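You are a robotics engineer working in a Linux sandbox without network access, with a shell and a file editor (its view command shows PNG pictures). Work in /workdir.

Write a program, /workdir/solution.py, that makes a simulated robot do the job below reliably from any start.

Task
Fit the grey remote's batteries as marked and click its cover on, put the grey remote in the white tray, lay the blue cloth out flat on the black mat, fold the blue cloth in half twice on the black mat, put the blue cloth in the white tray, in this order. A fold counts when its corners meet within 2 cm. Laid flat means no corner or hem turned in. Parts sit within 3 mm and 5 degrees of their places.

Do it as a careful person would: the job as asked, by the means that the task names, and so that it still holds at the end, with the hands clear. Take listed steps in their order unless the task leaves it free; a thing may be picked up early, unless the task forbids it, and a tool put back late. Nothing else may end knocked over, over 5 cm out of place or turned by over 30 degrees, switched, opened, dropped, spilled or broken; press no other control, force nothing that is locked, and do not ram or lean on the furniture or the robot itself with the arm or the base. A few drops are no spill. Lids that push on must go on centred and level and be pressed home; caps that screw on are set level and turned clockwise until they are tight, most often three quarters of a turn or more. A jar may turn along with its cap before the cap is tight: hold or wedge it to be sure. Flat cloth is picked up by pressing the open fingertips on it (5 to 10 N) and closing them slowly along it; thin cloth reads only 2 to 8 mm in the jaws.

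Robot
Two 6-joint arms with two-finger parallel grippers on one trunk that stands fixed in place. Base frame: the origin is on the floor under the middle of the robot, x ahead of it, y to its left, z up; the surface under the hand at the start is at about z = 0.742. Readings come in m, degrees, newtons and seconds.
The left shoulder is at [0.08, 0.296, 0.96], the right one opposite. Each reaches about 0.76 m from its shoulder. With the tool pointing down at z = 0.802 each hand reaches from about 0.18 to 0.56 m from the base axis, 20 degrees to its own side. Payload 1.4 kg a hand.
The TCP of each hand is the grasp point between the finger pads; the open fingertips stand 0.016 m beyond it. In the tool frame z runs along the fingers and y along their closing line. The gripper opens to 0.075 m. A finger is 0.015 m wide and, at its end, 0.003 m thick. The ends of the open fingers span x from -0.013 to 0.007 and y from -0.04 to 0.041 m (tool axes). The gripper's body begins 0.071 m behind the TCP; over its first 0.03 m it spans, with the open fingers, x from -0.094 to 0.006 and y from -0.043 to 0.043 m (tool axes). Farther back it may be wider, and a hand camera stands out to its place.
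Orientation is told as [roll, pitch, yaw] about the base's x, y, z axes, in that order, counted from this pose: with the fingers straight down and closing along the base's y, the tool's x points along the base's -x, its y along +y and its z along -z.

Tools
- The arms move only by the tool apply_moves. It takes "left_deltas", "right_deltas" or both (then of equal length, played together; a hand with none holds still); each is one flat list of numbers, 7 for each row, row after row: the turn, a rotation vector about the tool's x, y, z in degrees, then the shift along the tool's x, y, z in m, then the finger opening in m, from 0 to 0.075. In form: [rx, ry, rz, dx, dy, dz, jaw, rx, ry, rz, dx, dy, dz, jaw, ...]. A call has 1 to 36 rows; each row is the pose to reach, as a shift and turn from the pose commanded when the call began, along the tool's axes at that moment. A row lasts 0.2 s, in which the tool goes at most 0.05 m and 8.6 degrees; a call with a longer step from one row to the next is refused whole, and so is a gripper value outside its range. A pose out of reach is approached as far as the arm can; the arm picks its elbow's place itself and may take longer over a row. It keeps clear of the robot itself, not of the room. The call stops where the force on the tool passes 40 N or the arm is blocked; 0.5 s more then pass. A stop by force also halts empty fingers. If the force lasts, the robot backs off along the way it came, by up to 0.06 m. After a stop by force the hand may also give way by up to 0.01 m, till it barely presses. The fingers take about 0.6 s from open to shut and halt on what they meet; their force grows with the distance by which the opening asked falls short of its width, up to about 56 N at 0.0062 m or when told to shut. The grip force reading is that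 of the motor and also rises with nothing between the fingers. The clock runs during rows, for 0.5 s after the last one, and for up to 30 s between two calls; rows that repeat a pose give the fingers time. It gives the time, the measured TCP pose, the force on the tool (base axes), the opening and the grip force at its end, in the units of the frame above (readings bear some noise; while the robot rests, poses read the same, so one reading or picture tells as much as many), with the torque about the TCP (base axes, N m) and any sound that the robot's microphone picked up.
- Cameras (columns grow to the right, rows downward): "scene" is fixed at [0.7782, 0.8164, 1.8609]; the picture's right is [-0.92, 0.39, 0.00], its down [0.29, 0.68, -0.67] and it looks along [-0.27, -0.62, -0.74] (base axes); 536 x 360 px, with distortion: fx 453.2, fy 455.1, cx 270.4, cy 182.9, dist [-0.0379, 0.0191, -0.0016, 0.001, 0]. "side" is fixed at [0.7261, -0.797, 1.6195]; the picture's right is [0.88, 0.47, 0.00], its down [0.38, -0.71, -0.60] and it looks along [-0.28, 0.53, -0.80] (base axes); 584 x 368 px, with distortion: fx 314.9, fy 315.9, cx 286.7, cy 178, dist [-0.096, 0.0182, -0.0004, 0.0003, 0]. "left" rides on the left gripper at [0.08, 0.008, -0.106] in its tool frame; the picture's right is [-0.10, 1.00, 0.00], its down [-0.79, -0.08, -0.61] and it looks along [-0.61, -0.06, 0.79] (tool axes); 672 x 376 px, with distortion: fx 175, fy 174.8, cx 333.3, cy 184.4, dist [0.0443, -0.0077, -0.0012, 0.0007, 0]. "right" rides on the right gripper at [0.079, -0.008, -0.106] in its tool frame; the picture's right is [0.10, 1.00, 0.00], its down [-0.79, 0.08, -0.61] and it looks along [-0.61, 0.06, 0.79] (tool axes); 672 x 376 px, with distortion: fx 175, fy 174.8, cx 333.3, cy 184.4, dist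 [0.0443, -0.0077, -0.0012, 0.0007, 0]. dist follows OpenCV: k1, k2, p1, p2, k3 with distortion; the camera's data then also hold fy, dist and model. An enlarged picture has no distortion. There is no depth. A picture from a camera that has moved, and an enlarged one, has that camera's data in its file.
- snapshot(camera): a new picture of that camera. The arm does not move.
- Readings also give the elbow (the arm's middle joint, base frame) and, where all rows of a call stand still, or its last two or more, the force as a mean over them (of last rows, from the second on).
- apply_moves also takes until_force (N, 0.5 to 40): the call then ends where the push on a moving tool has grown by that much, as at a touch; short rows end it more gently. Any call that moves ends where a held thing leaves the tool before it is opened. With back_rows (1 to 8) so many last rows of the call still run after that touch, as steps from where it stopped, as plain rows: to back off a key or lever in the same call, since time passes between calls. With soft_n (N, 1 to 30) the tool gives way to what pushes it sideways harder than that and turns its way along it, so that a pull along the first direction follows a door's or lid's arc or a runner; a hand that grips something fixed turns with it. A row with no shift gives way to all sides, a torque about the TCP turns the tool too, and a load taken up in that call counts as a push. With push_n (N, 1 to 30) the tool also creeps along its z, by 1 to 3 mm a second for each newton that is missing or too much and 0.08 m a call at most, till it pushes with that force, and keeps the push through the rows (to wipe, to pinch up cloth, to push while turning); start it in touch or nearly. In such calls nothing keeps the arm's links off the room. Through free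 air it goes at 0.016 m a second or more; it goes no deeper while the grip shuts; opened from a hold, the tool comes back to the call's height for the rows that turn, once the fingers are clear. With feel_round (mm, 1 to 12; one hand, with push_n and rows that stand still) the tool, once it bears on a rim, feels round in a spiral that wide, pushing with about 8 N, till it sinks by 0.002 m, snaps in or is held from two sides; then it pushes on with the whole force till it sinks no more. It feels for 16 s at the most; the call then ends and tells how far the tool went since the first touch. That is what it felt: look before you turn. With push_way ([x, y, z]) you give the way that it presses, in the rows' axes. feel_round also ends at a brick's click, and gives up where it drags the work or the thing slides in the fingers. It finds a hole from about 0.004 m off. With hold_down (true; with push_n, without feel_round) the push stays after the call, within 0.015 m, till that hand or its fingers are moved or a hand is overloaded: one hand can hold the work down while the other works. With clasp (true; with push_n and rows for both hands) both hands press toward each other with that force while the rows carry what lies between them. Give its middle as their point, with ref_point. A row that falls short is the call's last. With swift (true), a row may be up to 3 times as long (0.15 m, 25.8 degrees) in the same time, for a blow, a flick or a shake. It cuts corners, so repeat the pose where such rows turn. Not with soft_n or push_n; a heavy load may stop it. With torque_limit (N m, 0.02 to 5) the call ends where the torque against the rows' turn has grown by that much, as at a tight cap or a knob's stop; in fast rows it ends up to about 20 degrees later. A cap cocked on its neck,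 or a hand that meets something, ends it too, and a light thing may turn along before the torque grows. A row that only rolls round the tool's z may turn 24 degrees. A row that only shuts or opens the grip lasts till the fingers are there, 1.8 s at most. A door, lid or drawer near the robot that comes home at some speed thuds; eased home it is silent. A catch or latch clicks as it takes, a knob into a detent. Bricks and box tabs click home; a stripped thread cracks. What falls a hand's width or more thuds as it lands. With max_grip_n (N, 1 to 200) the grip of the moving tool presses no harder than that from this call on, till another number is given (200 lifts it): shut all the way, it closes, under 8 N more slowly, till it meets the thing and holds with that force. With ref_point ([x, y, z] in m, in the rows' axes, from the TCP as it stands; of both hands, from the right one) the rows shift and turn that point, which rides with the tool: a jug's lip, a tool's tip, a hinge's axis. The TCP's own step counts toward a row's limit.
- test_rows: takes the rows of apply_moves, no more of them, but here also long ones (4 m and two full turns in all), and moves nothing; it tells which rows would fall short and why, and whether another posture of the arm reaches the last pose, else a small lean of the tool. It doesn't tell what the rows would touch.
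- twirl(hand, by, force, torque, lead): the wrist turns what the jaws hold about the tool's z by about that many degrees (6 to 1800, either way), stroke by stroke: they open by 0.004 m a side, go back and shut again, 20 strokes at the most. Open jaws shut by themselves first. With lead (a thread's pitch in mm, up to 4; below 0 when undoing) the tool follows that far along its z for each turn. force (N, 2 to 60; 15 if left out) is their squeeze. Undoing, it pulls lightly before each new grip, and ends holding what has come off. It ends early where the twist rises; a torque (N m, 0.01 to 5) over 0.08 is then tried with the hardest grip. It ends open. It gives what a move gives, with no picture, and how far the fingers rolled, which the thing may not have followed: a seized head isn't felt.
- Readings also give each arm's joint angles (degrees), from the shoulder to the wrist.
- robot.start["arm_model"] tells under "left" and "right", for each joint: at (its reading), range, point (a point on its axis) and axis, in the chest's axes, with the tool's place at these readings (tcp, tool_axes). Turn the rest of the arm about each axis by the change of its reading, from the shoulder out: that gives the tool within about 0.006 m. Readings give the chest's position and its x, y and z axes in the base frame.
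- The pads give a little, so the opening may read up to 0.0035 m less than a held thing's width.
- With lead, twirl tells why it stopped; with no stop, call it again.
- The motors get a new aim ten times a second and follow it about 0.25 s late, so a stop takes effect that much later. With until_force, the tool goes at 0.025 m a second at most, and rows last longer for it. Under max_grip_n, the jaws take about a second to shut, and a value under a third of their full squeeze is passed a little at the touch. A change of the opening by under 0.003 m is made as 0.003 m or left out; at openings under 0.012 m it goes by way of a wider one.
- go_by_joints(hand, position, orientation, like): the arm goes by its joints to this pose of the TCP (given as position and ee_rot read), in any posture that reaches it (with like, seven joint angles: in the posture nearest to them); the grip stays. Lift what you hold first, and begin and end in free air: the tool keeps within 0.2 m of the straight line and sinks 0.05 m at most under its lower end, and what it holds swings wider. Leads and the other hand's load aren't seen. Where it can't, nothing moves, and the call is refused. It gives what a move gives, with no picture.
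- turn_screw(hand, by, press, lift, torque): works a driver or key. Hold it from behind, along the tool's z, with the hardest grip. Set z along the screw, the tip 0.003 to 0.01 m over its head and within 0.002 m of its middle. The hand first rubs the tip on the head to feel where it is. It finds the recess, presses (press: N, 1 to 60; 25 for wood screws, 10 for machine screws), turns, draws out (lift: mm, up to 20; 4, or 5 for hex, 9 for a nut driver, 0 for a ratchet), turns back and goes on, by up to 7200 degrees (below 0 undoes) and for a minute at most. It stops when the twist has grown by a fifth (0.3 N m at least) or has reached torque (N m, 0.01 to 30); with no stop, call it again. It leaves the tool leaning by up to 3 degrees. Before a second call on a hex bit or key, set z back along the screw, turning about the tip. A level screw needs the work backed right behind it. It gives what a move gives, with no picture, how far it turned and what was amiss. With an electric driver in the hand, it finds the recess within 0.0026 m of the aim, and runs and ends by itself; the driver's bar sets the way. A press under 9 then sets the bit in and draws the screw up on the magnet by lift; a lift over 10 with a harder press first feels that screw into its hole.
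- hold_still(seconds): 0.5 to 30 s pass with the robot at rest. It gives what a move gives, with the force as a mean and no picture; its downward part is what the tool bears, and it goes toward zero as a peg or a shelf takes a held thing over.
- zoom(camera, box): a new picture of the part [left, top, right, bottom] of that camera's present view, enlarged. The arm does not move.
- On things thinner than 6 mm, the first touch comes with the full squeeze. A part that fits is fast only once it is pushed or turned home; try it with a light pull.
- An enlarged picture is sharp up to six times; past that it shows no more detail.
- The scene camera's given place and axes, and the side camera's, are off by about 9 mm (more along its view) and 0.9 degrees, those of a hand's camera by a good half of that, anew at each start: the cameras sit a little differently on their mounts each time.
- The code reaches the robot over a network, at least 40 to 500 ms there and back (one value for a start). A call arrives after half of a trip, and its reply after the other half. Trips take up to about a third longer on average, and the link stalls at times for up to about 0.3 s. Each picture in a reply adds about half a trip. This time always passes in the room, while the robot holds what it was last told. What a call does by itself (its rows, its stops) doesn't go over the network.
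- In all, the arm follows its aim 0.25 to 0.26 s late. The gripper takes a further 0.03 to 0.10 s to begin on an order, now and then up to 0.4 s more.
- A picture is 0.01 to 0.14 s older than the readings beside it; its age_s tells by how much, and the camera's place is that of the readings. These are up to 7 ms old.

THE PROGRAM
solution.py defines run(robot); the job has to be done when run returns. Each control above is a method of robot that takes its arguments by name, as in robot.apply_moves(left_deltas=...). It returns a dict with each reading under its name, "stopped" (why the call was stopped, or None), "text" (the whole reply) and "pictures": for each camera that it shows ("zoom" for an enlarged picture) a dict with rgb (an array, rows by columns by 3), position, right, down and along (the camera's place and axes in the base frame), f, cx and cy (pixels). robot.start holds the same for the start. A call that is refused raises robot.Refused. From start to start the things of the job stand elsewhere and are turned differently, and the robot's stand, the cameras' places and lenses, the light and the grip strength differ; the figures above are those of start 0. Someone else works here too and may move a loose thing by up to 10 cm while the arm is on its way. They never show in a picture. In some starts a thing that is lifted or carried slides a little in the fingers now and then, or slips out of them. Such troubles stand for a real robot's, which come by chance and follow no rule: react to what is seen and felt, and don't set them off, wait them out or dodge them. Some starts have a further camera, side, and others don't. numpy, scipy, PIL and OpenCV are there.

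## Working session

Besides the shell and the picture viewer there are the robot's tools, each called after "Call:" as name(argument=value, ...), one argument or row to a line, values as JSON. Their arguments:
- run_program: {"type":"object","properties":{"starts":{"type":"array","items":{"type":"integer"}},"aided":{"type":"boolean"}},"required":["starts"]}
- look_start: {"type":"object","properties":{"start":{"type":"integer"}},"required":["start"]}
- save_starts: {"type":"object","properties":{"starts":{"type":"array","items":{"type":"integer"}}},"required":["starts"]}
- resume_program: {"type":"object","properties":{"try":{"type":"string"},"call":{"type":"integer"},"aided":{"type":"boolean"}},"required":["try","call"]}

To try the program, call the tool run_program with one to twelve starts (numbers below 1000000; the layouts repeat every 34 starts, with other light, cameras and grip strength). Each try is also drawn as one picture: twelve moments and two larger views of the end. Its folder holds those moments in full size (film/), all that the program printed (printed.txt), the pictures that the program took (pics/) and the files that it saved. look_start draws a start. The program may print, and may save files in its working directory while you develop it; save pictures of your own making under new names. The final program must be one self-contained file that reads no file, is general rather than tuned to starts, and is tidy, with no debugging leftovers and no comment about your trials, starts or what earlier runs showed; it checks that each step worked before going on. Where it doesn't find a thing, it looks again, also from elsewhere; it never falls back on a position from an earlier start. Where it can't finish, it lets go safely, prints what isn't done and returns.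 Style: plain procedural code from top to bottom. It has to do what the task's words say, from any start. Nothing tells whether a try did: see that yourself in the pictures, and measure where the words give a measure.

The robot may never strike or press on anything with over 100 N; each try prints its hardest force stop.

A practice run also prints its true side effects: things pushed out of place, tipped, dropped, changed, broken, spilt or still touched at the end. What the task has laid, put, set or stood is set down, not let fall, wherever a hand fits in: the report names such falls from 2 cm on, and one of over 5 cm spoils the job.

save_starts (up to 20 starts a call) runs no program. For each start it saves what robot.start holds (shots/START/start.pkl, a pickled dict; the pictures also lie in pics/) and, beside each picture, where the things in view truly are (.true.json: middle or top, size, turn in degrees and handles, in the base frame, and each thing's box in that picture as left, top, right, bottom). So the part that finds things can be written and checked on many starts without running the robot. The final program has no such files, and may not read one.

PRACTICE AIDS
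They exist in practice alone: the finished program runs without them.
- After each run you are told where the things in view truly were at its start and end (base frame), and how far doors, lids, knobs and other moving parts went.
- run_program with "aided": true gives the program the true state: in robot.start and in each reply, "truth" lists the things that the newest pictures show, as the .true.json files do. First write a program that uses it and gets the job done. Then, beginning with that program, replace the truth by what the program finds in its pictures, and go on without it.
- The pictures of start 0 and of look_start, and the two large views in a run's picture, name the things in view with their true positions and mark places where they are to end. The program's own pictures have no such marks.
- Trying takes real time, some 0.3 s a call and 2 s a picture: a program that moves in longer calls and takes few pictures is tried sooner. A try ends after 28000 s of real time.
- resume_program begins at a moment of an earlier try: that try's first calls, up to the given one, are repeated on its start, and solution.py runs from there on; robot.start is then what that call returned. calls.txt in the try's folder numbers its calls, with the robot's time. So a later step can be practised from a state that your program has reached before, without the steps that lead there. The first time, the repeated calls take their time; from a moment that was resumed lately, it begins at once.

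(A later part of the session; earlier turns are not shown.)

```bash
cd /workdir; cat src/60_see.py src/20_motion.py
```

```text
# ---------------------------------------------------------------- seeing the cloth

CLOTH = 0.31  # the length of its sides
BLUE = 0.075  # from this share of blue on, a pixel shows the cloth


def square(middle, half):
    return at_height(middle, MAT_Z) + box_corners((-half, half), (-half, half), [0])


def blue_maps(views, grid):
    return np.array([sample(shades(view, 0.6).blue, project(view, grid)) for view in views])


def footprint(views):
    """The largest patch of the table that every camera which sees it shows as blue; None if there is none."""
    grid = np.dstack([TABLE, np.full(TABLE.shape[:2], MAT_Z + 0.002)])
    maps = blue_maps(views, grid)
    blue = ~(maps < BLUE).any(0) & (maps > BLUE).any(0) & S.table
    count, labels, stats, _ = cv2.connectedComponentsWithStats(blue.astype(np.uint8))
    if count < 2 or stats[1:, 4].max() * CELL ** 2 < 0.04 * CLOTH ** 2:
        return None
    mask = labels == 1 + stats[1:, 4].argmax()
    contour = max(cv2.findContours(mask.astype(np.uint8), cv2.RETR_EXTERNAL, cv2.CHAIN_APPROX_NONE)[0], key=len)[::-1, 0]
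    rim = grid[contour[:, 1], contour[:, 0]]
    rim = (np.roll(rim, 1, 0) + 2 * rim + np.roll(rim, -1, 0)) / 4
    length = np.r_[0, np.cumsum(np.linalg.norm(np.roll(rim, -1, 0) - rim, axis=1))]
    rim = np.column_stack([np.interp(np.arange(0, length[-1], CELL), length[:-1], rim[:, k], period=length[-1]) for k in range(3)])
    depth = cv2.distanceTransform(mask.astype(np.uint8), cv2.DIST_L2, 3)
    return SimpleNamespace(points=grid[mask], core=grid[depth > 0.6 * depth.max()], middle=grid[mask].mean(0), rim=rim,
                           corners=corners_of(rim), area=mask.sum() * CELL ** 2 / CLOTH ** 2)


def corners_of(rim):
    """The places where an outline juts out, counter-clockwise: their tip, inward way, angle and bluntness."""
    ahead, behind = unit(np.roll(rim, -10, 0) - rim), unit(np.roll(rim, 10, 0) - rim)
    bend = 180 - np.degrees(np.arctan2(np.cross(ahead, behind)[:, 2], (ahead * behind).sum(1))) % 360
    bend += np.linspace(0, 1e-6, len(bend))
    corners = []
    for k in np.flatnonzero(bend > 25):
        if bend[k] == np.take(bend, range(k - 10, k + 11), mode="wrap").max():
            near, far = (np.take(rim, [k + n, k - n], 0, mode="wrap") for n in (4, 18))
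            sides = unit(far - near)
            along = np.linalg.lstsq(np.column_stack([sides[0], -sides[1]]), near[1] - near[0], rcond=None)[0]
            corners.append(SimpleNamespace(tip=rim[k], inward=unit((far - rim[k]).sum(0)), blunt=np.linalg.norm(near[0] + along[0] * sides[0] - rim[k]),
                                           angle=np.degrees(np.arccos(np.clip(sides[0] @ sides[1], -1, 1)))))
    return corners


def stand_back():
    """Lift both hands to where their cameras overlook the mat."""
    paths, apart_way = {}, unit(at_height(place(aim("left")) - place(aim("right")), 0))
    for hand in HANDS:
        resync(hand)
        clear = reaching(hand, shift(0.03 * SIDE[hand] * (apart_way + Y) + max(0.86 - fingertips(hand)[2], 0) * Z) @ aim(hand))
        point = at_height(place(S.mat) + [-0.17, 0.21 * SIDE[hand], 0], 1.03)
        point = np.clip(point, [0.28, -0.38, 0], [0.34, 0.3, 2])
        overlook = leaning(hand, point, 0.7 * heading(place(S.mat) - point), 12 * unit(at_height(place(S.mat) - point, 0)))
        paths[hand] = swing(hand, *[clear] * reachable(hand, clear, 1), overlook)
    if not follow(paths, {hand: OPEN for hand in HANDS}, pause=2):
        raise Failed("an arm was stopped on its way")


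def survey():
    """The cloth's footprint, if it lies on the mat or close to it."""
    stand_back()
    views = [look_closely(name, square(place(S.mat), 0.25)) for name in S.lens]
    cloth = footprint(views)
    draw_survey(cloth, views)
    return cloth if cloth and np.abs(carry(inv(S.mat), cloth.middle)[:2]).max() < 0.2 else None


def find_heap():
    """Find the cloth anywhere on the table, looking from more and more places."""
    for hand in HANDS:
        for pose in [None] + vantage_poses(hand):
            if pose is not None:
                park(OTHER[hand])
                travel(hand, pose, pause=2)
            views = [look(name) for name in S.lens]
            cloth = footprint(views)
            draw_survey(cloth, views)
            if cloth and cloth.area > 0.1:
                return cloth
    raise Failed("the blue cloth was not found")


def blue_near(hand, guess, reach):
    """The points within reach of `guess` where the hand's camera shows the cloth."""
    steps = np.arange(-reach, reach, 0.001)
    grid = at_height(guess, MAT_Z + 0.002) + box_corners(steps, steps, [0])
    grid = grid[np.linalg.norm((grid - guess)[:, :2], axis=1) < reach]
    view = look_closely(hand, square(guess, reach)); LAST[:] = [view]
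    return grid[blue_maps([view], grid)[0] > 0.11]


def tip_of(points, guess, inward):
    """The point near `guess` that juts out farthest against the way `inward`."""
    if len(points) < 50:
        raise Failed("the cloth is not where it was")
    return points[np.argsort(points @ inward + 0.1 * np.linalg.norm(points - guess, axis=1))[:5]].mean(0)


def edge_near(view, guess, inward, width=0.016):
    """Where the cloth begins on the line through `guess` along `inward`."""
    steps = np.arange(-0.04, 0.04, 0.0005)
    lanes = np.linspace(-width, width, 9)[:, None] * np.cross(Z, inward)
    blue = blue_maps([view], at_height(guess, MAT_Z + 0.003) + steps[:, None, None] * inward + lanes)[0]
    begins = (blue[1:] > 0.11) & (blue[:-1] <= 0.11)
    if begins.any(0).sum() < 3:
        raise Failed("the cloth has moved")
    return guess + np.median(steps[begins.argmax(0)][begins.any(0)]) * inward


def four_corners(cloth):
    """The corners of the rectangle about the cloth, counter-clockwise from the near left one, and its own tips nearest to them."""
    box = np.insert(cv2.boxPoints(cv2.minAreaRect(cloth.rim[:, :2].astype(np.float32))), 2, cloth.middle[2], 1)
    angles = [(heading(point - cloth.middle) - 90) % 360 for point in box]
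    box = box[np.argsort(angles)]
    return box, np.array([cloth.rim[np.linalg.norm(cloth.rim - point, axis=1).argmin()] for point in box])


def is_rectangle(cloth, long, short, slack):
    """Whether the cloth lies on the mat as a rectangle with about these sides."""
    box, tips = four_corners(cloth)
    sides = np.linalg.norm(tips - np.roll(tips, 1, 0), axis=1)
    sides = np.roll(sides, int(sides[1] + sides[3] > sides[0] + sides[2]))
    fill = cloth.area * CLOTH ** 2 / cv2.contourArea(tips[:, :2].astype(np.float32))
    DBG('  rect', np.round(sides * 1000), 'fill %.2f' % fill, 'box', np.round(np.linalg.norm(box - tips, axis=1) * 1000))
    return np.abs(carry(inv(S.mat), cloth.rim)[:, :2]).max() < MAT_SIZE / 2 + 0.005 and np.abs(sides - [long, short] * 2).max() < slack and abs(fill - 1) < slack / short + 0.02


def flaws(cloth):
    """The corners that an outspread cloth's hems point to, how far it falls short of each, and how far the hems stray from straight."""
    box, hems, stray = four_corners(cloth)[0], [], []
    for start, end in zip(box, np.roll(box, -1, 0)):
        inward = np.cross(Z, unit(end - start))
        along, depth = (cloth.rim - start) @ (end - start) / np.linalg.norm(end - start) ** 2, (cloth.rim - start) @ inward
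        hem = (np.abs(along - 0.5) < 0.38) & (depth < 0.06)
        slope, offset = np.polyfit(along[hem], depth[hem], 1)
        hems.append((start + offset * inward, end - start + slope * inward))
        stray.append(np.abs(depth - offset - slope * along)[hem].max())
    corners = np.array([a + u * np.linalg.lstsq(np.column_stack([u, -v]), b - a, rcond=None)[0][0]
                        for (a, u), (b, v) in zip(np.roll(hems, 1, 0), hems)])
    short = [((corner - cloth.rim) @ unit(corner - corners.mean(0))).min() for corner in corners]
    return corners, np.array(short), max(stray)


def is_folded(cloth, times):
    """Whether the cloth lies on the mat, flat or folded in half once or twice. The longer it takes, the more curl may pass as flat."""
    if cloth is None or abs(cloth.area * 2 ** times - 1) > (0.25 if times else 0.12):
        return False
    if times:
        return is_rectangle(cloth, CLOTH / times, CLOTH / 2, 0.05 - 0.01 * times)
    corners, short, stray = flaws(cloth)
    sides = np.linalg.norm(corners - np.roll(corners, 1, 0), axis=1); DBG('  flaws', np.round(short * 1000), round(stray * 1000), 'sides', np.round(sides * 1000), 'slack', round(S.slack * 1000))
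    return is_rectangle(cloth, CLOTH, CLOTH, 0.016 + S.slack) and max(*short, stray - 0.005, (0.97 - cloth.area) * 0.3) < S.slack


def top_tip(view, corner, ways, reach):
    """The tip of the uppermost layer within reach of a corner: the innermost point from which fine lines run along both `ways`."""
    cell, length = 0.0004, 55
    steps = np.arange(-0.03, 0.075, cell)
    grid = at_height(corner, MAT_Z + 0.005) + steps[:, None, None] * ways[0] + steps[:, None] * ways[1]
    pixels = project(view, grid)
    light = np.log(sample(shades_of(view).light, pixels))
    on_cloth = cv2.dilate((sample(shades_of(view).blue, pixels) > 0.11).astype(np.uint8), np.ones((5, 5)))
    arms = []
    for image, where in ((light, on_cloth), (light.T, on_cloth.T)):
        slope = np.nan_to_num(np.gradient(cv2.GaussianBlur(image, (0, 0), sigmaX=2.5, sigmaY=0.8), axis=0))
        fine = np.abs(slope - cv2.GaussianBlur(slope, (0, 0), sigmaX=0.1, sigmaY=3))
        noise = np.median(fine[where > 0])
        lines = cv2.dilate(np.clip(fine / noise / 4 - 0.6, 0, 1) * where, np.ones((3, 1)))
        kernels = [cv2.line(np.zeros((2 * length + 1,) * 2, np.float32), (length, length), (2 * length, length + k), 1 / length) for k in range(-18, 19, 2)]
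        arms.append(np.max([cv2.filter2D(lines, -1, kernel, borderType=cv2.BORDER_CONSTANT) for kernel in kernels], axis=0))
    score = np.minimum(arms[0], arms[1].T)
    peaks = (score == cv2.dilate(score, np.ones((15, 15)))) & (score > 0.6) & (np.maximum(steps[:, None], steps) < reach)
    best = np.unravel_index(np.argmax(np.where(peaks, score + 12 * (steps[:, None] + steps), -9)), score.shape); LAST[:] = [light, lines.T, score, best]
    return grid[best] - 0.0015 * (ways[0] + ways[1]) if peaks.any() else None


# ---------------------------------------------------------------- motion

def read_pose(hand):
    pose = shift(S.reading[hand + "_position"])
    pose[:3, :3] = Rotation.from_euler("xyz", S.reading[hand + "_ee_rot"], degrees=True).as_matrix()
    return pose @ turn(1, 180)


def note_joints(hand, pose):
    """Keep the motor angles, and the link angles that trail them by the backlash."""
    q = inverse(hand, pose)
    S.motor[hand] = np.delete(S.reading[hand + "_joint angles"], 2) if np.isnan(q).any() or q[2] < 22 else q
    S.link[hand] = np.clip(S.link.get(hand, S.motor[hand]), S.motor[hand] - PLAY, S.motor[hand] + PLAY)


def listen(reply):
    S.heard += [line for line in reply["text"].lower().splitlines() if line.startswith("heard")]
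    return reply


def note(reply):
    S.reading = listen(reply)
    for hand in HANDS:
        note_joints(hand, read_pose(hand))
    return reply


def now(hand):
    return true_pose(hand, S.link[hand])


def aim(hand):
    return true_pose(hand, S.goal[hand])


def gap(hand):
    return S.reading[hand + "_finger_gap"]


def rest(seconds):
    note(S.robot.hold_still(seconds=seconds))


def line(hand, poses, step=0.03):
    """Joint angles along straight lines from the present aim through the poses."""
    path, start = [], aim(hand)
    for pose in poses:
        count = int(np.ceil(max(np.linalg.norm(place(pose) - place(start)) / step,
                                np.linalg.norm(twist_of(inv(start) @ pose)) / 7, 1e-6)))
        path += [between(start, pose, k / count) for k in range(1, count + 1)]
        start = pose
    return track(hand, path)


def track(hand, poses):
    if min(room(hand, pose) for pose in poses) < 1:
        raise Failed(f"the {hand} hand cannot reach {np.round(place(poses[-1]), 3)}")
    return [joints_for(hand, pose) for pose in poses]


def with_friction(hand, path):
    """Commands that lead each joint by its friction, on the side to which it is going."""
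    commands, last = [], S.link[hand]
    lead = np.clip(S.command[hand] - last, friction(hand, last, False), friction(hand, last, True))
    for q in path:
        going = np.abs(q - last) > 0.06
        lead = np.where(going, friction(hand, q, q > last), lead)
        last = np.where(going, q, last)
        commands.append(np.clip(last + lead, JOINT_LOW, JOINT_HIGH - 0.5))
    return commands


def rows_needed(hand, start, end):
    """Into how many rows an even change of the joint angles must be cut."""
    for count in range(1, 200):
        poses = [forward(hand, q) for q in np.linspace(start, end, count + 1)]
        steps = (inv(a) @ b for a, b in zip(poses, poses[1:]))
        if all(np.linalg.norm(place(step)) < 0.047 and np.linalg.norm(twist_of(step)) < 8.3 for step in steps):
            return count
    raise Failed("a pose is out of reach")


def play(commands, jaws=None, **options):
    """Send rows of joint commands, for one hand or both; False if the call was stopped."""
    if any(np.isnan(rows).any() for rows in commands.values()):
        raise Failed("a pose is out of reach")
    count = max(len(rows) for rows in commands.values())
    rows = {hand: [] for hand in commands}
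    last = {hand: S.command[hand] for hand in commands}
    for k in range(count):
        goal = {hand: path[min(k, len(path) - 1)] for hand, path in commands.items()}
        parts = max(rows_needed(hand, last[hand], goal[hand]) for hand in commands)
        for hand in commands:
            jaw = (jaws or {}).get(hand, S.jaw[hand])
            jaw = jaw[min(k, len(jaw) - 1)] if np.ndim(jaw) else jaw
            rows[hand] += [(last[hand] + (goal[hand] - last[hand]) * n / parts, jaw) for n in range(1, parts + 1)]
        last = goal
    for first in range(0, len(rows[hand]), 36):
        deltas = {}
        for hand in commands:
            back = inv(forward(hand, S.command[hand]))
            steps = [(back @ forward(hand, q), jaw) for q, jaw in rows[hand][first:first + 36]]
            deltas[hand + "_deltas"] = [float(v) for step, jaw in steps for v in (*twist_of(step), *place(step), jaw)]
        try:
            reply = note(S.robot.apply_moves(**deltas, **options))
        except S.robot.Refused as refusal:
            raise Failed(f"a move was refused: {refusal}") from refusal
        for hand in commands:
            S.command[hand], S.jaw[hand] = rows[hand][first:first + 36][-1]
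        if reply["stopped"] or "short" in reply["text"]:
            S.grazed |= "robot's body" in reply["text"]
            for hand in HANDS if reply["stopped"] else commands:  # a stop drops what both arms were told
                S.command[hand], S.goal[hand] = S.motor[hand].copy(), S.link[hand].copy()
                S.unsure.add(hand)
            return False
    return True


def follow(paths, jaws=None, pause=0, **options):
    """Move along joint paths, then stand for `pause` rows."""
    commands = {hand: with_friction(hand, path) for hand, path in paths.items()}
    for hand, path in paths.items():
        S.goal[hand] = path[-1]
    return play({hand: rows + rows[-1:] * pause for hand, rows in commands.items()}, jaws, **options)


def go(hand, *poses, jaw=None, step=0.03, pause=0, **options):
    return follow({hand: line(hand, poses, step)}, None if jaw is None else {hand: jaw}, pause, **options)


def grip(hand, jaw, pause=0, **options):
    return play({hand: [S.command[hand]] * (1 + pause)}, {hand: jaw}, **options)


def bearing(hand, q, force):
    """The joint commands under which the soft arm, standing at q, presses its fingertips on with `force`."""
    pose, points, axes = chain(hand, q)
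    give = np.degrees(np.cross(axes, carry(pose, [0, 0, TIP]) - points) @ force / STIFFNESS)
    return q + give + friction(hand, q, give > 0) * np.minimum(np.abs(give), 1) * [1, 1, 1, 0, 0, 0]


def resync(hand):
    """After a stop the commanded pose is not known; in free air, set it anew."""
    if hand in S.unsure:
        pose = forward(hand, S.command[hand])
        angles = Rotation.from_matrix((pose @ turn(1, 180))[:3, :3]).as_euler("xyz", degrees=True)
        try:
            note(S.robot.go_by_joints(hand=hand, position=place(pose).tolist(), orientation=angles.tolist()))
            S.unsure.discard(hand)
        except S.robot.Refused:
            pass


def swing(hand, *poses, step=0.04):
    """Joint angles from the present aim through the poses, evenly in every joint."""
    path = [S.goal[hand]]
    for end in track(hand, poses):
        far = np.linalg.norm(place(forward(hand, end)) - place(forward(hand, path[-1])))
        path += list(np.linspace(path[-1], end, int(max(far / step, np.abs(end - path[-1]).max() / 7.5)) + 2)[1:])
    return path[1:]


def together(paths):
    """Joint paths drawn out to the same length."""
    count = max(len(path) for path in paths.values())
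    parts = np.arange(1, count + 1) / count
    return {hand: list(np.column_stack([np.interp(parts * len(path), range(len(path) + 1), angles) for angles in np.transpose([S.goal[hand], *path])]))
            for hand, path in paths.items()}


def travel(hand, pose, jaw=None, pause=0):
    """Swing to a pose through free air."""
    resync(hand)
    if not follow({hand: swing(hand, pose)}, None if jaw is None else {hand: jaw}, pause):
        raise Failed(f"the {hand} arm was stopped on its way")


def glide(hand, pose, jaw=None, pause=0, step=0.04):
    """Like travel, but with the tool on a straight line, bent outward where the robot itself is in the way."""
    resync(hand)
    path, start = swing(hand, pose, step=step), place(aim(hand))
    for k, q in enumerate(path[:-1]):
        station = moved_to(true_pose(hand, q), start + (place(pose) - start) * (k + 1) / len(path))
        options_here = (shift(out, 0, out / 3) @ station for out in np.arange(0, 0.09, 0.015))
        path[k] = next((joints_for(hand, option) for option in options_here if reachable(hand, option, 1)), q)
    if not follow({hand: path}, None if jaw is None else {hand: jaw}, pause):
        raise Failed(f"the {hand} hand was stopped on its way")


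def fingertips(hand):
    return carry(aim(hand), [0, 0, TIP])


def rise(hand, height, jaw=None):
    """Lift the fingertips to at least this height, giving way toward the shoulder at the end of the reach."""
    start = aim(hand)
    up = max(height - fingertips(hand)[2], 0)
    inward = unit(at_height(SHOULDER[hand] - place(start), 0))
    for back in np.arange(0, 0.12, 0.01):
        pose = shift(up * Z + back * inward) @ start
        if room(hand, pose) > 1.5:
            return go(hand, pose, jaw=jaw, step=0.025) if up else True
    return False


def press(hand, force):
    """Push down with this force where the fingertips now stand; 0 eases the push off."""
    S.goal[hand] = S.link[hand].copy()
    start, end = S.command[hand], bearing(hand, S.link[hand], -force * Z)
    return play({hand: [start + (end - start) * part for part in (0.25, 0.5, 0.75, 1, 1)]})


def settle(hand, pose, within=0.001, tries=6, height=0.0028):
    """Edge the tool to a nearby pose. The heavy joints move in jerks, so the wrist takes out the last millimetres."""
    for _ in range(tries):
        q, off = S.link[hand], place(pose) - place(now(hand))
        turned = twist_of(pose @ inv(now(hand)))
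        if np.hypot(*off[:2]) < within and abs(off[2]) < height and np.linalg.norm(turned) < 1.5:
            return True
        if np.hypot(*off[:2]) > 0.004 or abs(off[2]) > height or np.linalg.norm(turned[:2]) > 1.5:
            step = track(hand, [pose])[0] - q
            step[np.abs(step) < [0.1, 0.25, 0.25, 0.15, 0.15, 0.3]] = 0
        else:
            tcp, points, axes = chain(hand, q)
            effect = np.column_stack([np.cross(axes, place(tcp) - points)[:, :2], axes[:, 2] * 0.03])[3:]
            step = np.r_[0, 0, 0, np.degrees(np.linalg.solve(effect.T, [*off[:2], np.radians(turned[2]) * 0.03]))]
            step[np.abs(step) < [0, 0, 0, 0.08, 0.08, 0.3]] = 0
        sign, lag = np.sign(step), S.command[hand] - q
        lead = sign * np.maximum(sign * lag, 0.7 * np.abs(friction(hand, q, step > 0)))
        S.goal[hand] = q + step
        if not play({hand: [np.where(sign, q + 0.9 * step + lead, S.command[hand])] * 2}):
            return False
    return False


def begin(robot):
    S.__dict__.clear()
    S.robot, S.heard, S.unsure, S.wary, S.grazed = robot, [], set(HANDS), 0, False
    S.motor, S.link, S.lens, S.mount, S.fixed, S.tint = {}, {}, {}, {}, {}, {}
    S.errors = {hand: ERROR_MEAN.copy() for hand in HANDS}
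    note(robot.start)
    S.jaw = {hand: min(gap(hand), OPEN) for hand in HANDS}
    S.goal = {hand: S.link[hand].copy() for hand in HANDS}
    S.command = {hand: S.motor[hand].copy() for hand in HANDS}
    for name, picture in robot.start["pictures"].items():
        S.lens[name], S.tint[name] = lens_of(picture), np.ones(3, np.float32)
        if name in HANDS:
            S.mount[name] = inv(read_pose(name)) @ given_pose(picture)
        else:
            S.fixed[name] = given_pose(picture)
```

```bash
cd /workdir; cat src/30_camera.py; cat dev/l4.py dev/l3.py dev/l2.sh dev/b.sh dev/x.py
```

```text
# ---------------------------------------------------------------- cameras

def lens_of(picture):
    matrix = np.array([[picture["f"], 0, picture["cx"]], [0, picture.get("fy") or picture["f"], picture["cy"]], [0, 0, 1]])
    distortion = np.zeros(5) if picture.get("dist") is None else np.array(picture["dist"], float)
    return SimpleNamespace(matrix=matrix, distortion=distortion, size=np.array(picture["rgb"].shape[1::-1]))


def given_pose(picture):
    u, _, v = np.linalg.svd(np.column_stack([picture["right"], picture["down"], picture["along"]]))
    pose = shift(picture["position"])
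    pose[:3, :3] = u @ v
    return pose


def mount(hand, errors=None):
    """The camera's true pose in the tool frame."""
    errors = S.errors[hand] if errors is None else errors
    return shift(errors[12:15] / 1000) @ twist(errors[15:18]) @ S.mount[hand]


def camera(name):
    """A view without a picture: where a camera now stands, and its lens."""
    pose = now(name) @ mount(name) if name in HANDS else S.fixed[name]
    return SimpleNamespace(name=name, pose=pose, lens=S.lens[name])


def view_of(name, picture):
    if name in HANDS:
        note_joints(name, given_pose(picture) @ inv(S.mount[name]))
    view = camera(name)
    view.rgb, view.lens = picture["rgb"], lens_of(picture)
    view.arms = {hand: (S.link[hand].copy(), gap(hand)) for hand in HANDS}
    return view


def look(name):
    return view_of(name, listen(S.robot.snapshot(camera=name))["pictures"][name])


def look_closely(name, points):
    """An enlarged picture that holds the given points, as far as the camera sees them."""
    view = camera(name)
    pixels = project(view, points)
    pixels = np.clip(pixels[np.isfinite(pixels[:, 0])], 0, view.lens.size)
    if not len(pixels):
        return look(name)
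    low, high = pixels.min(0), pixels.max(0)
    half = view.lens.size / 2 * np.clip(((high - low + 2) / view.lens.size).max(), 1 / 6, 1)
    if half[0] > view.lens.size[0] / 2.4:
        return look(name)
    middle = np.clip((low + high) / 2, half, view.lens.size - half)
    box = [int(round(v)) for v in (*(middle - half), *(middle + half))]
    return view_of(name, listen(S.robot.zoom(camera=name, box=box))["pictures"]["zoom"])


def pixels_of(lens, local):
    """Pixels of points given in the camera's own axes; NaN far outside its field."""
    depth = np.where(local[..., 2] > 0.35 * np.linalg.norm(local, axis=-1), local[..., 2], np.nan)
    x, y = local[..., 0] / depth, local[..., 1] / depth
    k1, k2, p1, p2, k3 = lens.distortion
    r2 = x * x + y * y
    scale = 1 + r2 * (k1 + r2 * (k2 + r2 * k3))
    x, y = x * scale + 2 * p1 * x * y + p2 * (r2 + 2 * x * x), y * scale + p1 * (r2 + 2 * y * y) + 2 * p2 * x * y
    return np.stack([lens.matrix[0, 0] * x + lens.matrix[0, 2], lens.matrix[1, 1] * y + lens.matrix[1, 2]], -1)


def project(view, points):
    return pixels_of(view.lens, carry(inv(view.pose), points))


def rays(view, pixels):
    flat = cv2.undistortPoints(np.asarray(pixels, float).reshape(-1, 1, 2), view.lens.matrix, view.lens.distortion)[:, 0]
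    return unit(np.column_stack([flat, np.ones(len(flat))]) @ view.pose[:3, :3].T)


def on_plane(view, pixels, z):
    along = rays(view, pixels)
    return place(view.pose) + along * ((z - view.pose[2, 3]) / along[:, 2:])


def sample(image, pixels):
    """Image values at pixels; NaN outside the picture."""
    pixels = np.nan_to_num(pixels, nan=-9.0)
    return map_coordinates(image, [pixels[..., 1], pixels[..., 0]], order=1, cval=np.nan, output=np.float32)


def gripper_hulls(opening):
    """Convex pieces, in the tool frame, that enclose the fingers and the gripper's body."""
    fingers = [np.vstack([box_corners((-0.009, 0.008), (side * (opening / 2 - 0.001), side * (opening / 2 + 0.005)), [TIP + 0.001]),
                          box_corners((-0.075, 0.01), (side * (opening / 2 - 0.002), side * (opening / 2 + 0.04)), [-0.06])])
               for side in (-1, 1)]
    return fingers + [box_corners((-0.096, 0.008), (-0.05, 0.05), (-0.05, -0.2))]


def cover_up(mask, view, hull):
    """Mark the pixels that a convex body hides."""
    mixed = hull[:, None, None] + (hull[None, :, None] - hull[:, None, None]) * np.linspace(0, 0.5, 7)[:, None]
    pixels = project(view, mixed.reshape(-1, 3))
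    pixels = pixels[np.isfinite(pixels[:, 0])]
    if len(pixels) > 2:
        cv2.fillConvexPoly(mask, cv2.convexHull(np.round(pixels).astype(np.int32)), 1)


def hidden_by_robot(view):
    """Mask of the pixels that the grippers, the arms and their platform may hide."""
    mask = np.zeros(view.rgb.shape[:2], np.uint8)
    for hand, (q, opening) in view.arms.items():
        pose = true_pose(hand, q)
        hulls = [carry(pose, hull) for hull in gripper_hulls(opening)]
        if hand != view.name:
            ball = box_corners(*[(-0.035, 0.035)] * 3)
            joints = chain(hand, q)[1]
            hulls += [np.vstack([ball + a, ball + b]) for a, b in zip(joints[:4], joints[1:5])]
            hulls.append(carry(pose, box_corners((0, 0.1), (-0.02, 0.02), (-0.09, -0.14))))
        else:
            hulls += [carry(footing(hand, S.errors[hand]), box_corners((0.05, 0.167), (y, y + 0.11), PLATFORM[:, 2]))
                      for y in np.arange(-0.44, 0.4, 0.11)]
        for hull in hulls:
            cover_up(mask, view, hull)
    return mask > 0


def shades(view, blur=0.8):
    """Brightness and colour shares of a picture, NaN where the robot hides the room."""
    rgb = cv2.GaussianBlur(view.rgb.astype(np.float32), (0, 0), blur) / S.tint[view.name] + 2
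    rgb[hidden_by_robot(view)] = np.nan
    red, green, blue = np.moveaxis(rgb / rgb.sum(2, keepdims=True), 2, 0)
    greenness = green - (red + blue) / 2
    return SimpleNamespace(light=rgb.mean(2), green=greenness, blue=blue - red - 0.35 * greenness, red=red - green,
                           pale=rgb.min(2) / np.nanpercentile(rgb[::4, ::4, 1], 80))


def outline(size_x, size_y, count, margin=0.03):
    """Points along the edges of a centred rectangle, and the outward direction at each."""
    along = np.linspace(margin - 0.5, 0.5 - margin, count)
    points, outward = [], []
    for direction in (X, Y, -X, -Y):
        points.append((direction / 2 + np.outer(along, np.cross(Z, direction))) * [size_x, size_y, 0])
        outward.append(np.tile(direction, (count, 1)))
    return np.vstack(points), np.vstack(outward)


def find_edges(image, middle, normal, reach, or_falls=False):
    """Where the image rises most steeply along each normal, within `reach` pixels, and by how much."""
    offsets = np.arange(-reach - 2, reach + 2.1, 0.5)
    profile = sample(image, middle[:, None] + offsets[:, None] * normal[:, None])
    slope = np.nan_to_num(profile[:, 4:] - profile[:, :-4])
    slope = np.abs(slope) if or_falls else slope
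    best = slope.argmax(1)
    near = np.abs(np.arange(slope.shape[1]) - best[:, None]) < 5
    weight = np.clip(slope - 0.6 * slope.max(1, keepdims=True), 0, None) * near
    offset = (weight * offsets[2:-2]).sum(1) / (weight.sum(1) + 1e-9)
    usable = (best > 0) & (best < slope.shape[1] - 1) & np.isfinite(profile).all(1)
    return middle + offset[:, None] * normal, np.where(usable, slope.max(1), 0)


def edge_misses(view, pose, points, found, normal):
    return np.nan_to_num(((project(view, carry(pose, points)) - found) * normal).sum(1))


# ---------------------------------------------------------------- calibration on the mat

ERROR_MEAN = np.r_[0, 0, 0.2, -1, 0, 0, -4, 0, -0.5, 0, -0.85, 0, np.zeros(6)]
ERROR_SPREAD = np.r_[0.4, 0.4, 0.4, 2.2, 2.2, 2.2, 20, 20, 4, 0.3, 0.4, 1, 4, 4, 4, 0.3, 0.3, 0.3]
MAT_EDGE, MAT_OUT = outline(MAT_SIZE, MAT_SIZE, 60)
MAT_EDGE[:, 2] = TABLE_Z - MAT_Z  # the outline that shows is the mat's foot


def on_mat(points):
    return (np.abs(carry(inv(S.mat), points)[..., :2]) < MAT_SIZE / 2).all(-1)


def mat_contrast(view, green, pose, band=0.014):
    """How well a mat at `pose` shows as a colourless square within the green top."""
    outer = sample(green, project(view, carry(pose, MAT_EDGE + band * MAT_OUT)))
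    inner = sample(green, project(view, carry(pose, MAT_EDGE - band * MAT_OUT)))
    return np.nansum(np.clip(outer, 0, 0.07) - np.clip(inner, 0, 0.07))


def mat_edges(view, seen, pose, reach):
    image = seen.green if reach > 4 else np.log(seen.light)
    middle = project(view, carry(pose, MAT_EDGE))
    along = unit(project(view, carry(pose, MAT_EDGE + 0.001 * np.cross(Z, MAT_OUT))) - middle)
    normal = along[:, ::-1] * [-1, 1]
    found, strength = find_edges(image, middle, normal, reach)
    good = (strength > 0) & (sample(seen.green, found + 3 * normal) > 0.045) & (np.abs(sample(seen.green, found - 3 * normal)) < 0.035)
    return MAT_EDGE[good], found[good], normal[good]


def learn_tint(view):
    """The mat is grey, so its colour in a picture is the camera's colour cast."""
    pixels = project(view, carry(S.mat, MAT_EDGE * 0.9))
    colour = np.array([np.nanmedian(sample(view.rgb[..., k], pixels)) for k in range(3)], np.float32)
    S.tint[view.name] = colour / colour.mean()


def pose_from_mat(view, reaches=(10, 5, 2.5, 2.5)):
    """The camera pose at which the mat's edges fit the picture, and how firmly they fix it; None if they don't."""
    seen, step = shades(view), np.zeros(6)
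    trial = SimpleNamespace(lens=view.lens, pose=view.pose)

    def misses(step):
        trial.pose = view.pose @ nudge(step)
        return np.r_[edge_misses(trial, S.mat, *edges), step / [50, 50, 50, 10, 10, 10]]

    for reach in reaches:
        trial.pose = view.pose @ nudge(step)
        edges = mat_edges(trial, seen, S.mat, reach)
        if len(edges[0]) < 50:
            return None
        fit = least_squares(misses, step, loss="cauchy", f_scale=reach / 8)
        step = fit.x
    if np.median(np.abs(fit.fun)) > 0.3:
        return None
    spread = np.linalg.inv(fit.jac.T @ fit.jac) * 0.3 ** 2 + np.diag([0.3, 0.3, 0.3, 0.06, 0.06, 0.06]) ** 2
    return view.pose @ nudge(step), np.linalg.cholesky(np.linalg.inv(spread)).T


def find_mat(views):
    """Search the table for the mat in the fixed cameras' pictures, then correct their poses by it."""
    cell = 0.005
    xs, ys = np.arange(0, 1.0, cell), np.arange(-0.7, 0.7, cell)
    grid = np.stack([*np.meshgrid(xs, ys), np.full((len(ys), len(xs)), MAT_Z)], -1)
    green = sum(np.nan_to_num(np.clip(sample(shades(view).green, project(view, grid)), 0, 0.07) - 0.035) for view in views)
    best = (-np.inf, None)
    for yaw in range(-45, 45, 3):
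        kernel = np.zeros((131, 131), np.float32)
        for size, value in ((MAT_SIZE + 0.05, 1), (MAT_SIZE, -1), (MAT_SIZE - 0.05, -0.15)):
            corners = cv2.boxPoints(((65, 65), (size / cell, size / cell), yaw))
            cv2.fillConvexPoly(kernel, np.round(corners).astype(np.int32), value)
        _, score, _, (i, j) = cv2.minMaxLoc(cv2.filter2D(green, -1, kernel, borderType=cv2.BORDER_CONSTANT))
        if score > best[0]:
            best = (score, shift(xs[i], ys[j], MAT_Z) @ turn(2, yaw))
    S.mat = best[1]
    for reach in (10, 5):
        edges = [(view, mat_edges(view, shades(view), S.mat, reach)) for view in views]
        fit = least_squares(lambda v: np.concatenate([v / 99] + [edge_misses(view, S.mat @ nudge([*v[:2], 0, 0, 0, v[2]]), *found)
                                                               for view, found in edges]), np.zeros(3), loss="soft_l1", f_scale=3)
        S.mat = S.mat @ nudge([*fit.x[:2], 0, 0, 0, fit.x[2]])
    fits = {view.name: pose_from_mat(view) or pose_from_mat(view, (18, 10, 5, 2.5, 2.5)) for view in views}; DBG('fixed', {k: bool(v) for k, v in fits.items()})
    for view in views:
        learn_tint(view)
    if any(fits.values()):
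        S.fixed = {name: fit[0] for name, fit in fits.items() if fit}
        S.lens = {name: S.lens[name] for name in (*S.fixed, *HANDS)}
    return any(fits.values())


def park(hand, jaw=None):
    travel(hand, tool([0.27, 0.42 * SIDE[hand], 1.0], 10 * SIDE[hand], 10), jaw)


def calibration_poses(hand):
    """Poses of very unlike attitudes, each placed so that the hand's camera sees much of the mat."""
    side, edge = SIDE[hand], carry(S.mat, MAT_EDGE[::4])
    towards = heading(place(S.mat) - SHOULDER[hand])
    spots = box_corners(np.arange(0.3, 0.56, 0.06), side * np.arange(-0.12, 0.25, 0.06), (0.89, 0.94, 1.0))

    def edges_in_view(pose):
        trial = SimpleNamespace(lens=S.lens[hand], pose=pose @ mount(hand))
        pixels = project(trial, edge) / trial.lens.size
        inside = (np.abs(pixels - 0.5) < 0.47).all(1) & ((pixels[:, 1] < 0.42) | (np.abs(pixels[:, 0] - 0.5) > 0.24))
        return np.sqrt(inside.reshape(4, -1).sum(1)).sum()

    for twisted, lean, sideways in ((0, 10, 0), (-45, 20, 15), (-90, -15, -15), (-40, -25, 0),
                                    (0, -20, -25), (45, -15, 20), (90, 0, -10), (20, 25, 0)):
        attitude = turn(2, towards + side * twisted) @ turn(0, side * sideways) @ tool([0, 0, 0], 0, lean)
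        poses = [pose for pose in (shift(spot) @ attitude for spot in spots) if room(hand, pose) > 6]
        if poses:
            yield max(poses, key=edges_in_view)


def calibrate(hand):
    """Fit the arm's joint offsets and its mount and camera errors to several views of the mat."""
    sightings = []

    def misses(errors):
        parts = [(errors - ERROR_MEAN) / ERROR_SPREAD]
        for q, pose, weight in sightings:
            off = inv(pose) @ true_pose(hand, q, errors) @ mount(hand, errors)
            parts.append(weight @ np.r_[place(off) * 1000, twist_of(off)])
        return np.concatenate(parts)

    for pose in calibration_poses(hand):
        travel(hand, pose, pause=3)
        view = look(hand)
        if not sightings:
            green, q, start = shades(view, 2).green, S.link[hand], view.pose
            guesses = [true_pose(hand, q + np.r_[0, 0, 0, offset]) @ mount(hand) for offset in box_corners(*[range(-6, 7, 2)] * 3)]
            view.pose = max(guesses, key=lambda guess: mat_contrast(SimpleNamespace(lens=view.lens, pose=guess), green, S.mat))
        fit = pose_from_mat(view)
        if fit:
            view.pose = fit[0]
            learn_tint(view)
            sightings.append((S.link[hand].copy(), *fit))
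            S.errors[hand] = least_squares(misses, S.errors[hand], loss="soft_l1", f_scale=2, x_scale=ERROR_SPREAD, max_nfev=12).x
    DBG('calib', hand, len(sightings), np.round(S.errors[hand], 2), np.round(np.abs(misses(S.errors[hand])[18:]).reshape(-1, 6).max(1), 1))
    if len(sightings) < 3:
        raise Failed(f"the {hand} camera could not be calibrated on the mat")


def get_bearings():
    for hand in HANDS:
        resync(hand)
    follow({hand: swing(hand, tool([0.27, 0.42 * SIDE[hand], 1.0], 10 * SIDE[hand], 10)) for hand in HANDS}, pause=2)
    if not find_mat([look(name) for name in S.fixed]):
        raise Failed("the black mat was not found")
    for hand in ("right", "left"):
        calibrate(hand)
        park(hand)


import re,glob,sys,numpy as np
# fold-2 log with corners relative to layer 1 (order: layers 1..4)
for d in sorted(glob.glob('/workdir/runs/%s_start*'%sys.argv[1])):
    if len(sys.argv)>2 and d.split('start')[-1] not in sys.argv[2:]: continue
    print('==',d.split('start')[-1]);on=False;last=None
    for l in open(d+'/log.txt'):
        m=re.match(r'\[ *(\d+)\|[ \d]+\] *(.*)',l)
        if not m: continue
        x=m[2];mm=re.match(r'(\w+) (\[\[.*?\]\]) open (\S+) top (\d+)',x)
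        if mm: last=np.array(eval(mm[2]))
        if mm and mm[1]=='hung': hung=last
        if mm and mm[1]=='now' and float(mm[3])>.85: flat=last
        if x.startswith('STATE fold1') or (mm and mm[1]=='now' and not on and 'flat' not in dir()):
            on=True
            if 'flat' not in dir(): flat=None
            f=flat if flat is not None else None
            if f is None:
                r=np.argsort(last[:,1]);a,b=r[:2],r[2:];a=a[np.argsort(last[a,2])];b=b[np.argsort(-last[b,2])];o=[*a,*b]
            else:
                r=np.argsort(f[:,1]);a,b=r[:2],r[2:];o=[*a[np.argsort(-f[a,0])],*b[np.argsort(f[b,0])]]
            q=last[o];print('  start  R1',q[0],'R2-1',q[1]-q[0]*[1,1,0],'L4',q[3],'L3-4',q[2]-q[3]*[1,1,0]);continue
        if x.startswith('STATE fold-') or x.startswith('STATE fold0'): on=False
        if not on: continue
        if mm:
            q=last[o]
            if mm[1] in('swept','pinned','lifted'): continue
            if np.ptp(q[:,1])>200: print('  %-7s'%mm[1],'R2-1',q[1]-q[0]*[1,1,0],'z1',q[0,2],'L3-4',q[2]-q[3]*[1,1,0],'z4',q[3,2])
            else: print('  %-7s'%mm[1],'z1 %2d'%q[0,2],' '.join('%3d,%3d,%2d|'%(*(v-q[0])[:2],v[2]) for v in q[1:]),'D%d'%max(np.linalg.norm(u-v) for u in q for v in q),'top',mm[4],'at',q[0,:2])
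        elif re.match('nip|hem|MISHAP|STOP|apart',x): print('   ',re.sub(r' +',' ',x)[:110])
import sys,re,glob
# fold log: python3 dev/l3.py RUN [starts]
run=sys.argv[1]
for d in sorted(glob.glob('/workdir/runs/%s_start*'%run)):
    s=d.split('start')[-1]
    if len(sys.argv)>2 and s not in sys.argv[2:]: continue
    print('==',s);o=''
    for l in open(d+'/log.txt'):
        m=re.match(r'\[ *(\d+)\|[ \d]+\] *(.*)',l)
        if not m: continue
        t,x=m[1],m[2]
        dd=re.search(r'open (\S+) top (\d+) d \[(.*)\]',x)
        if x.startswith('STATE fold'): print(o);o=' %s F%s/%s'%(t,x.split()[1][4:].split('_')[0],x.split()[-1])
        elif x.startswith('MISHAP'): o+=' !'+x[7:32]
        elif x.startswith('miss'): o+=' '+re.sub(r"[ '{}]|\.0|left|right|misses|:",'',x)
        elif dd and not o.split()[1:2]==['F-1'] and o:
            v=[int(k) for k in dd[3].split(',')];tag=x.split()[0]
            if tag in('now','off','splayed','placed'): o+=' %s(%s)'%(tag[0],'%d,%d'%tuple(v[:2]) if v[-1]>200 and v[0]<150 else dd[1] if v[0]>=150 else v[-1])
        elif dd and x.startswith('now'): o+=' '+dd[1][1:]
    print(o)
#!/bin/bash
# spreading log
cd /workdir; awk '/STATE stowed/{p=1} /STATE fold0/{if(!ALL){print; exit}} p' runs/$1/log.txt | grep -E 'SURVEY|flaws|pair|draw out|MISHAP|STOP|MEET|cannot|  now|span|toward' | sed -E 's/^\[ *([0-9]+)\|[ 0-9]+\]/\1/; s/np.float(32|64)//g; s/ +/ /g; s/\.0\b//g; s/, /,/g; s/\. / /g; s/\.\]/]/g' | python3 -c "
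import sys,re
o=''
for l in sys.stdin:
    t,l=l.rstrip().split(' ',1)
    if l.startswith('SURVEY'): print(o);o=t+' S'+l.split()[1]+' '+l.split()[3]
    elif l.startswith('now'): m=re.search(r'open (\S+) top (\d+) d (.*)',l);o+=' (%s %s%s)'%(m[1],m[2],' '+m[3] if float(m[1])>.85 else '')
    elif l.startswith('pair'): o+=' P'+l.split()[1]
    elif l.startswith('toward'): o+=' t'+l.split()[1]
    elif l.startswith('span'): o+=' '+l.split()[1][1:]
    else: o+=' |'+l[:75].replace('flaws ','').replace('sides ','').replace('slack ','<')
print(o)"
#!/bin/bash
cd /workdir; cat "$@" > solution.py; python3 -m py_compile solution.py
@guard
def run(robot):
    bench(robot,'107');PEEK[0]=True
    cloth=pickle.load(open('/workdir/runs/120_start71/s013.sv','rb'))[0];tc('now')
    fold_again(cloth)
    cloth=survey();tc('now');save_state('f2')
    if is_folded(cloth,2): stow_cloth(cloth)
```

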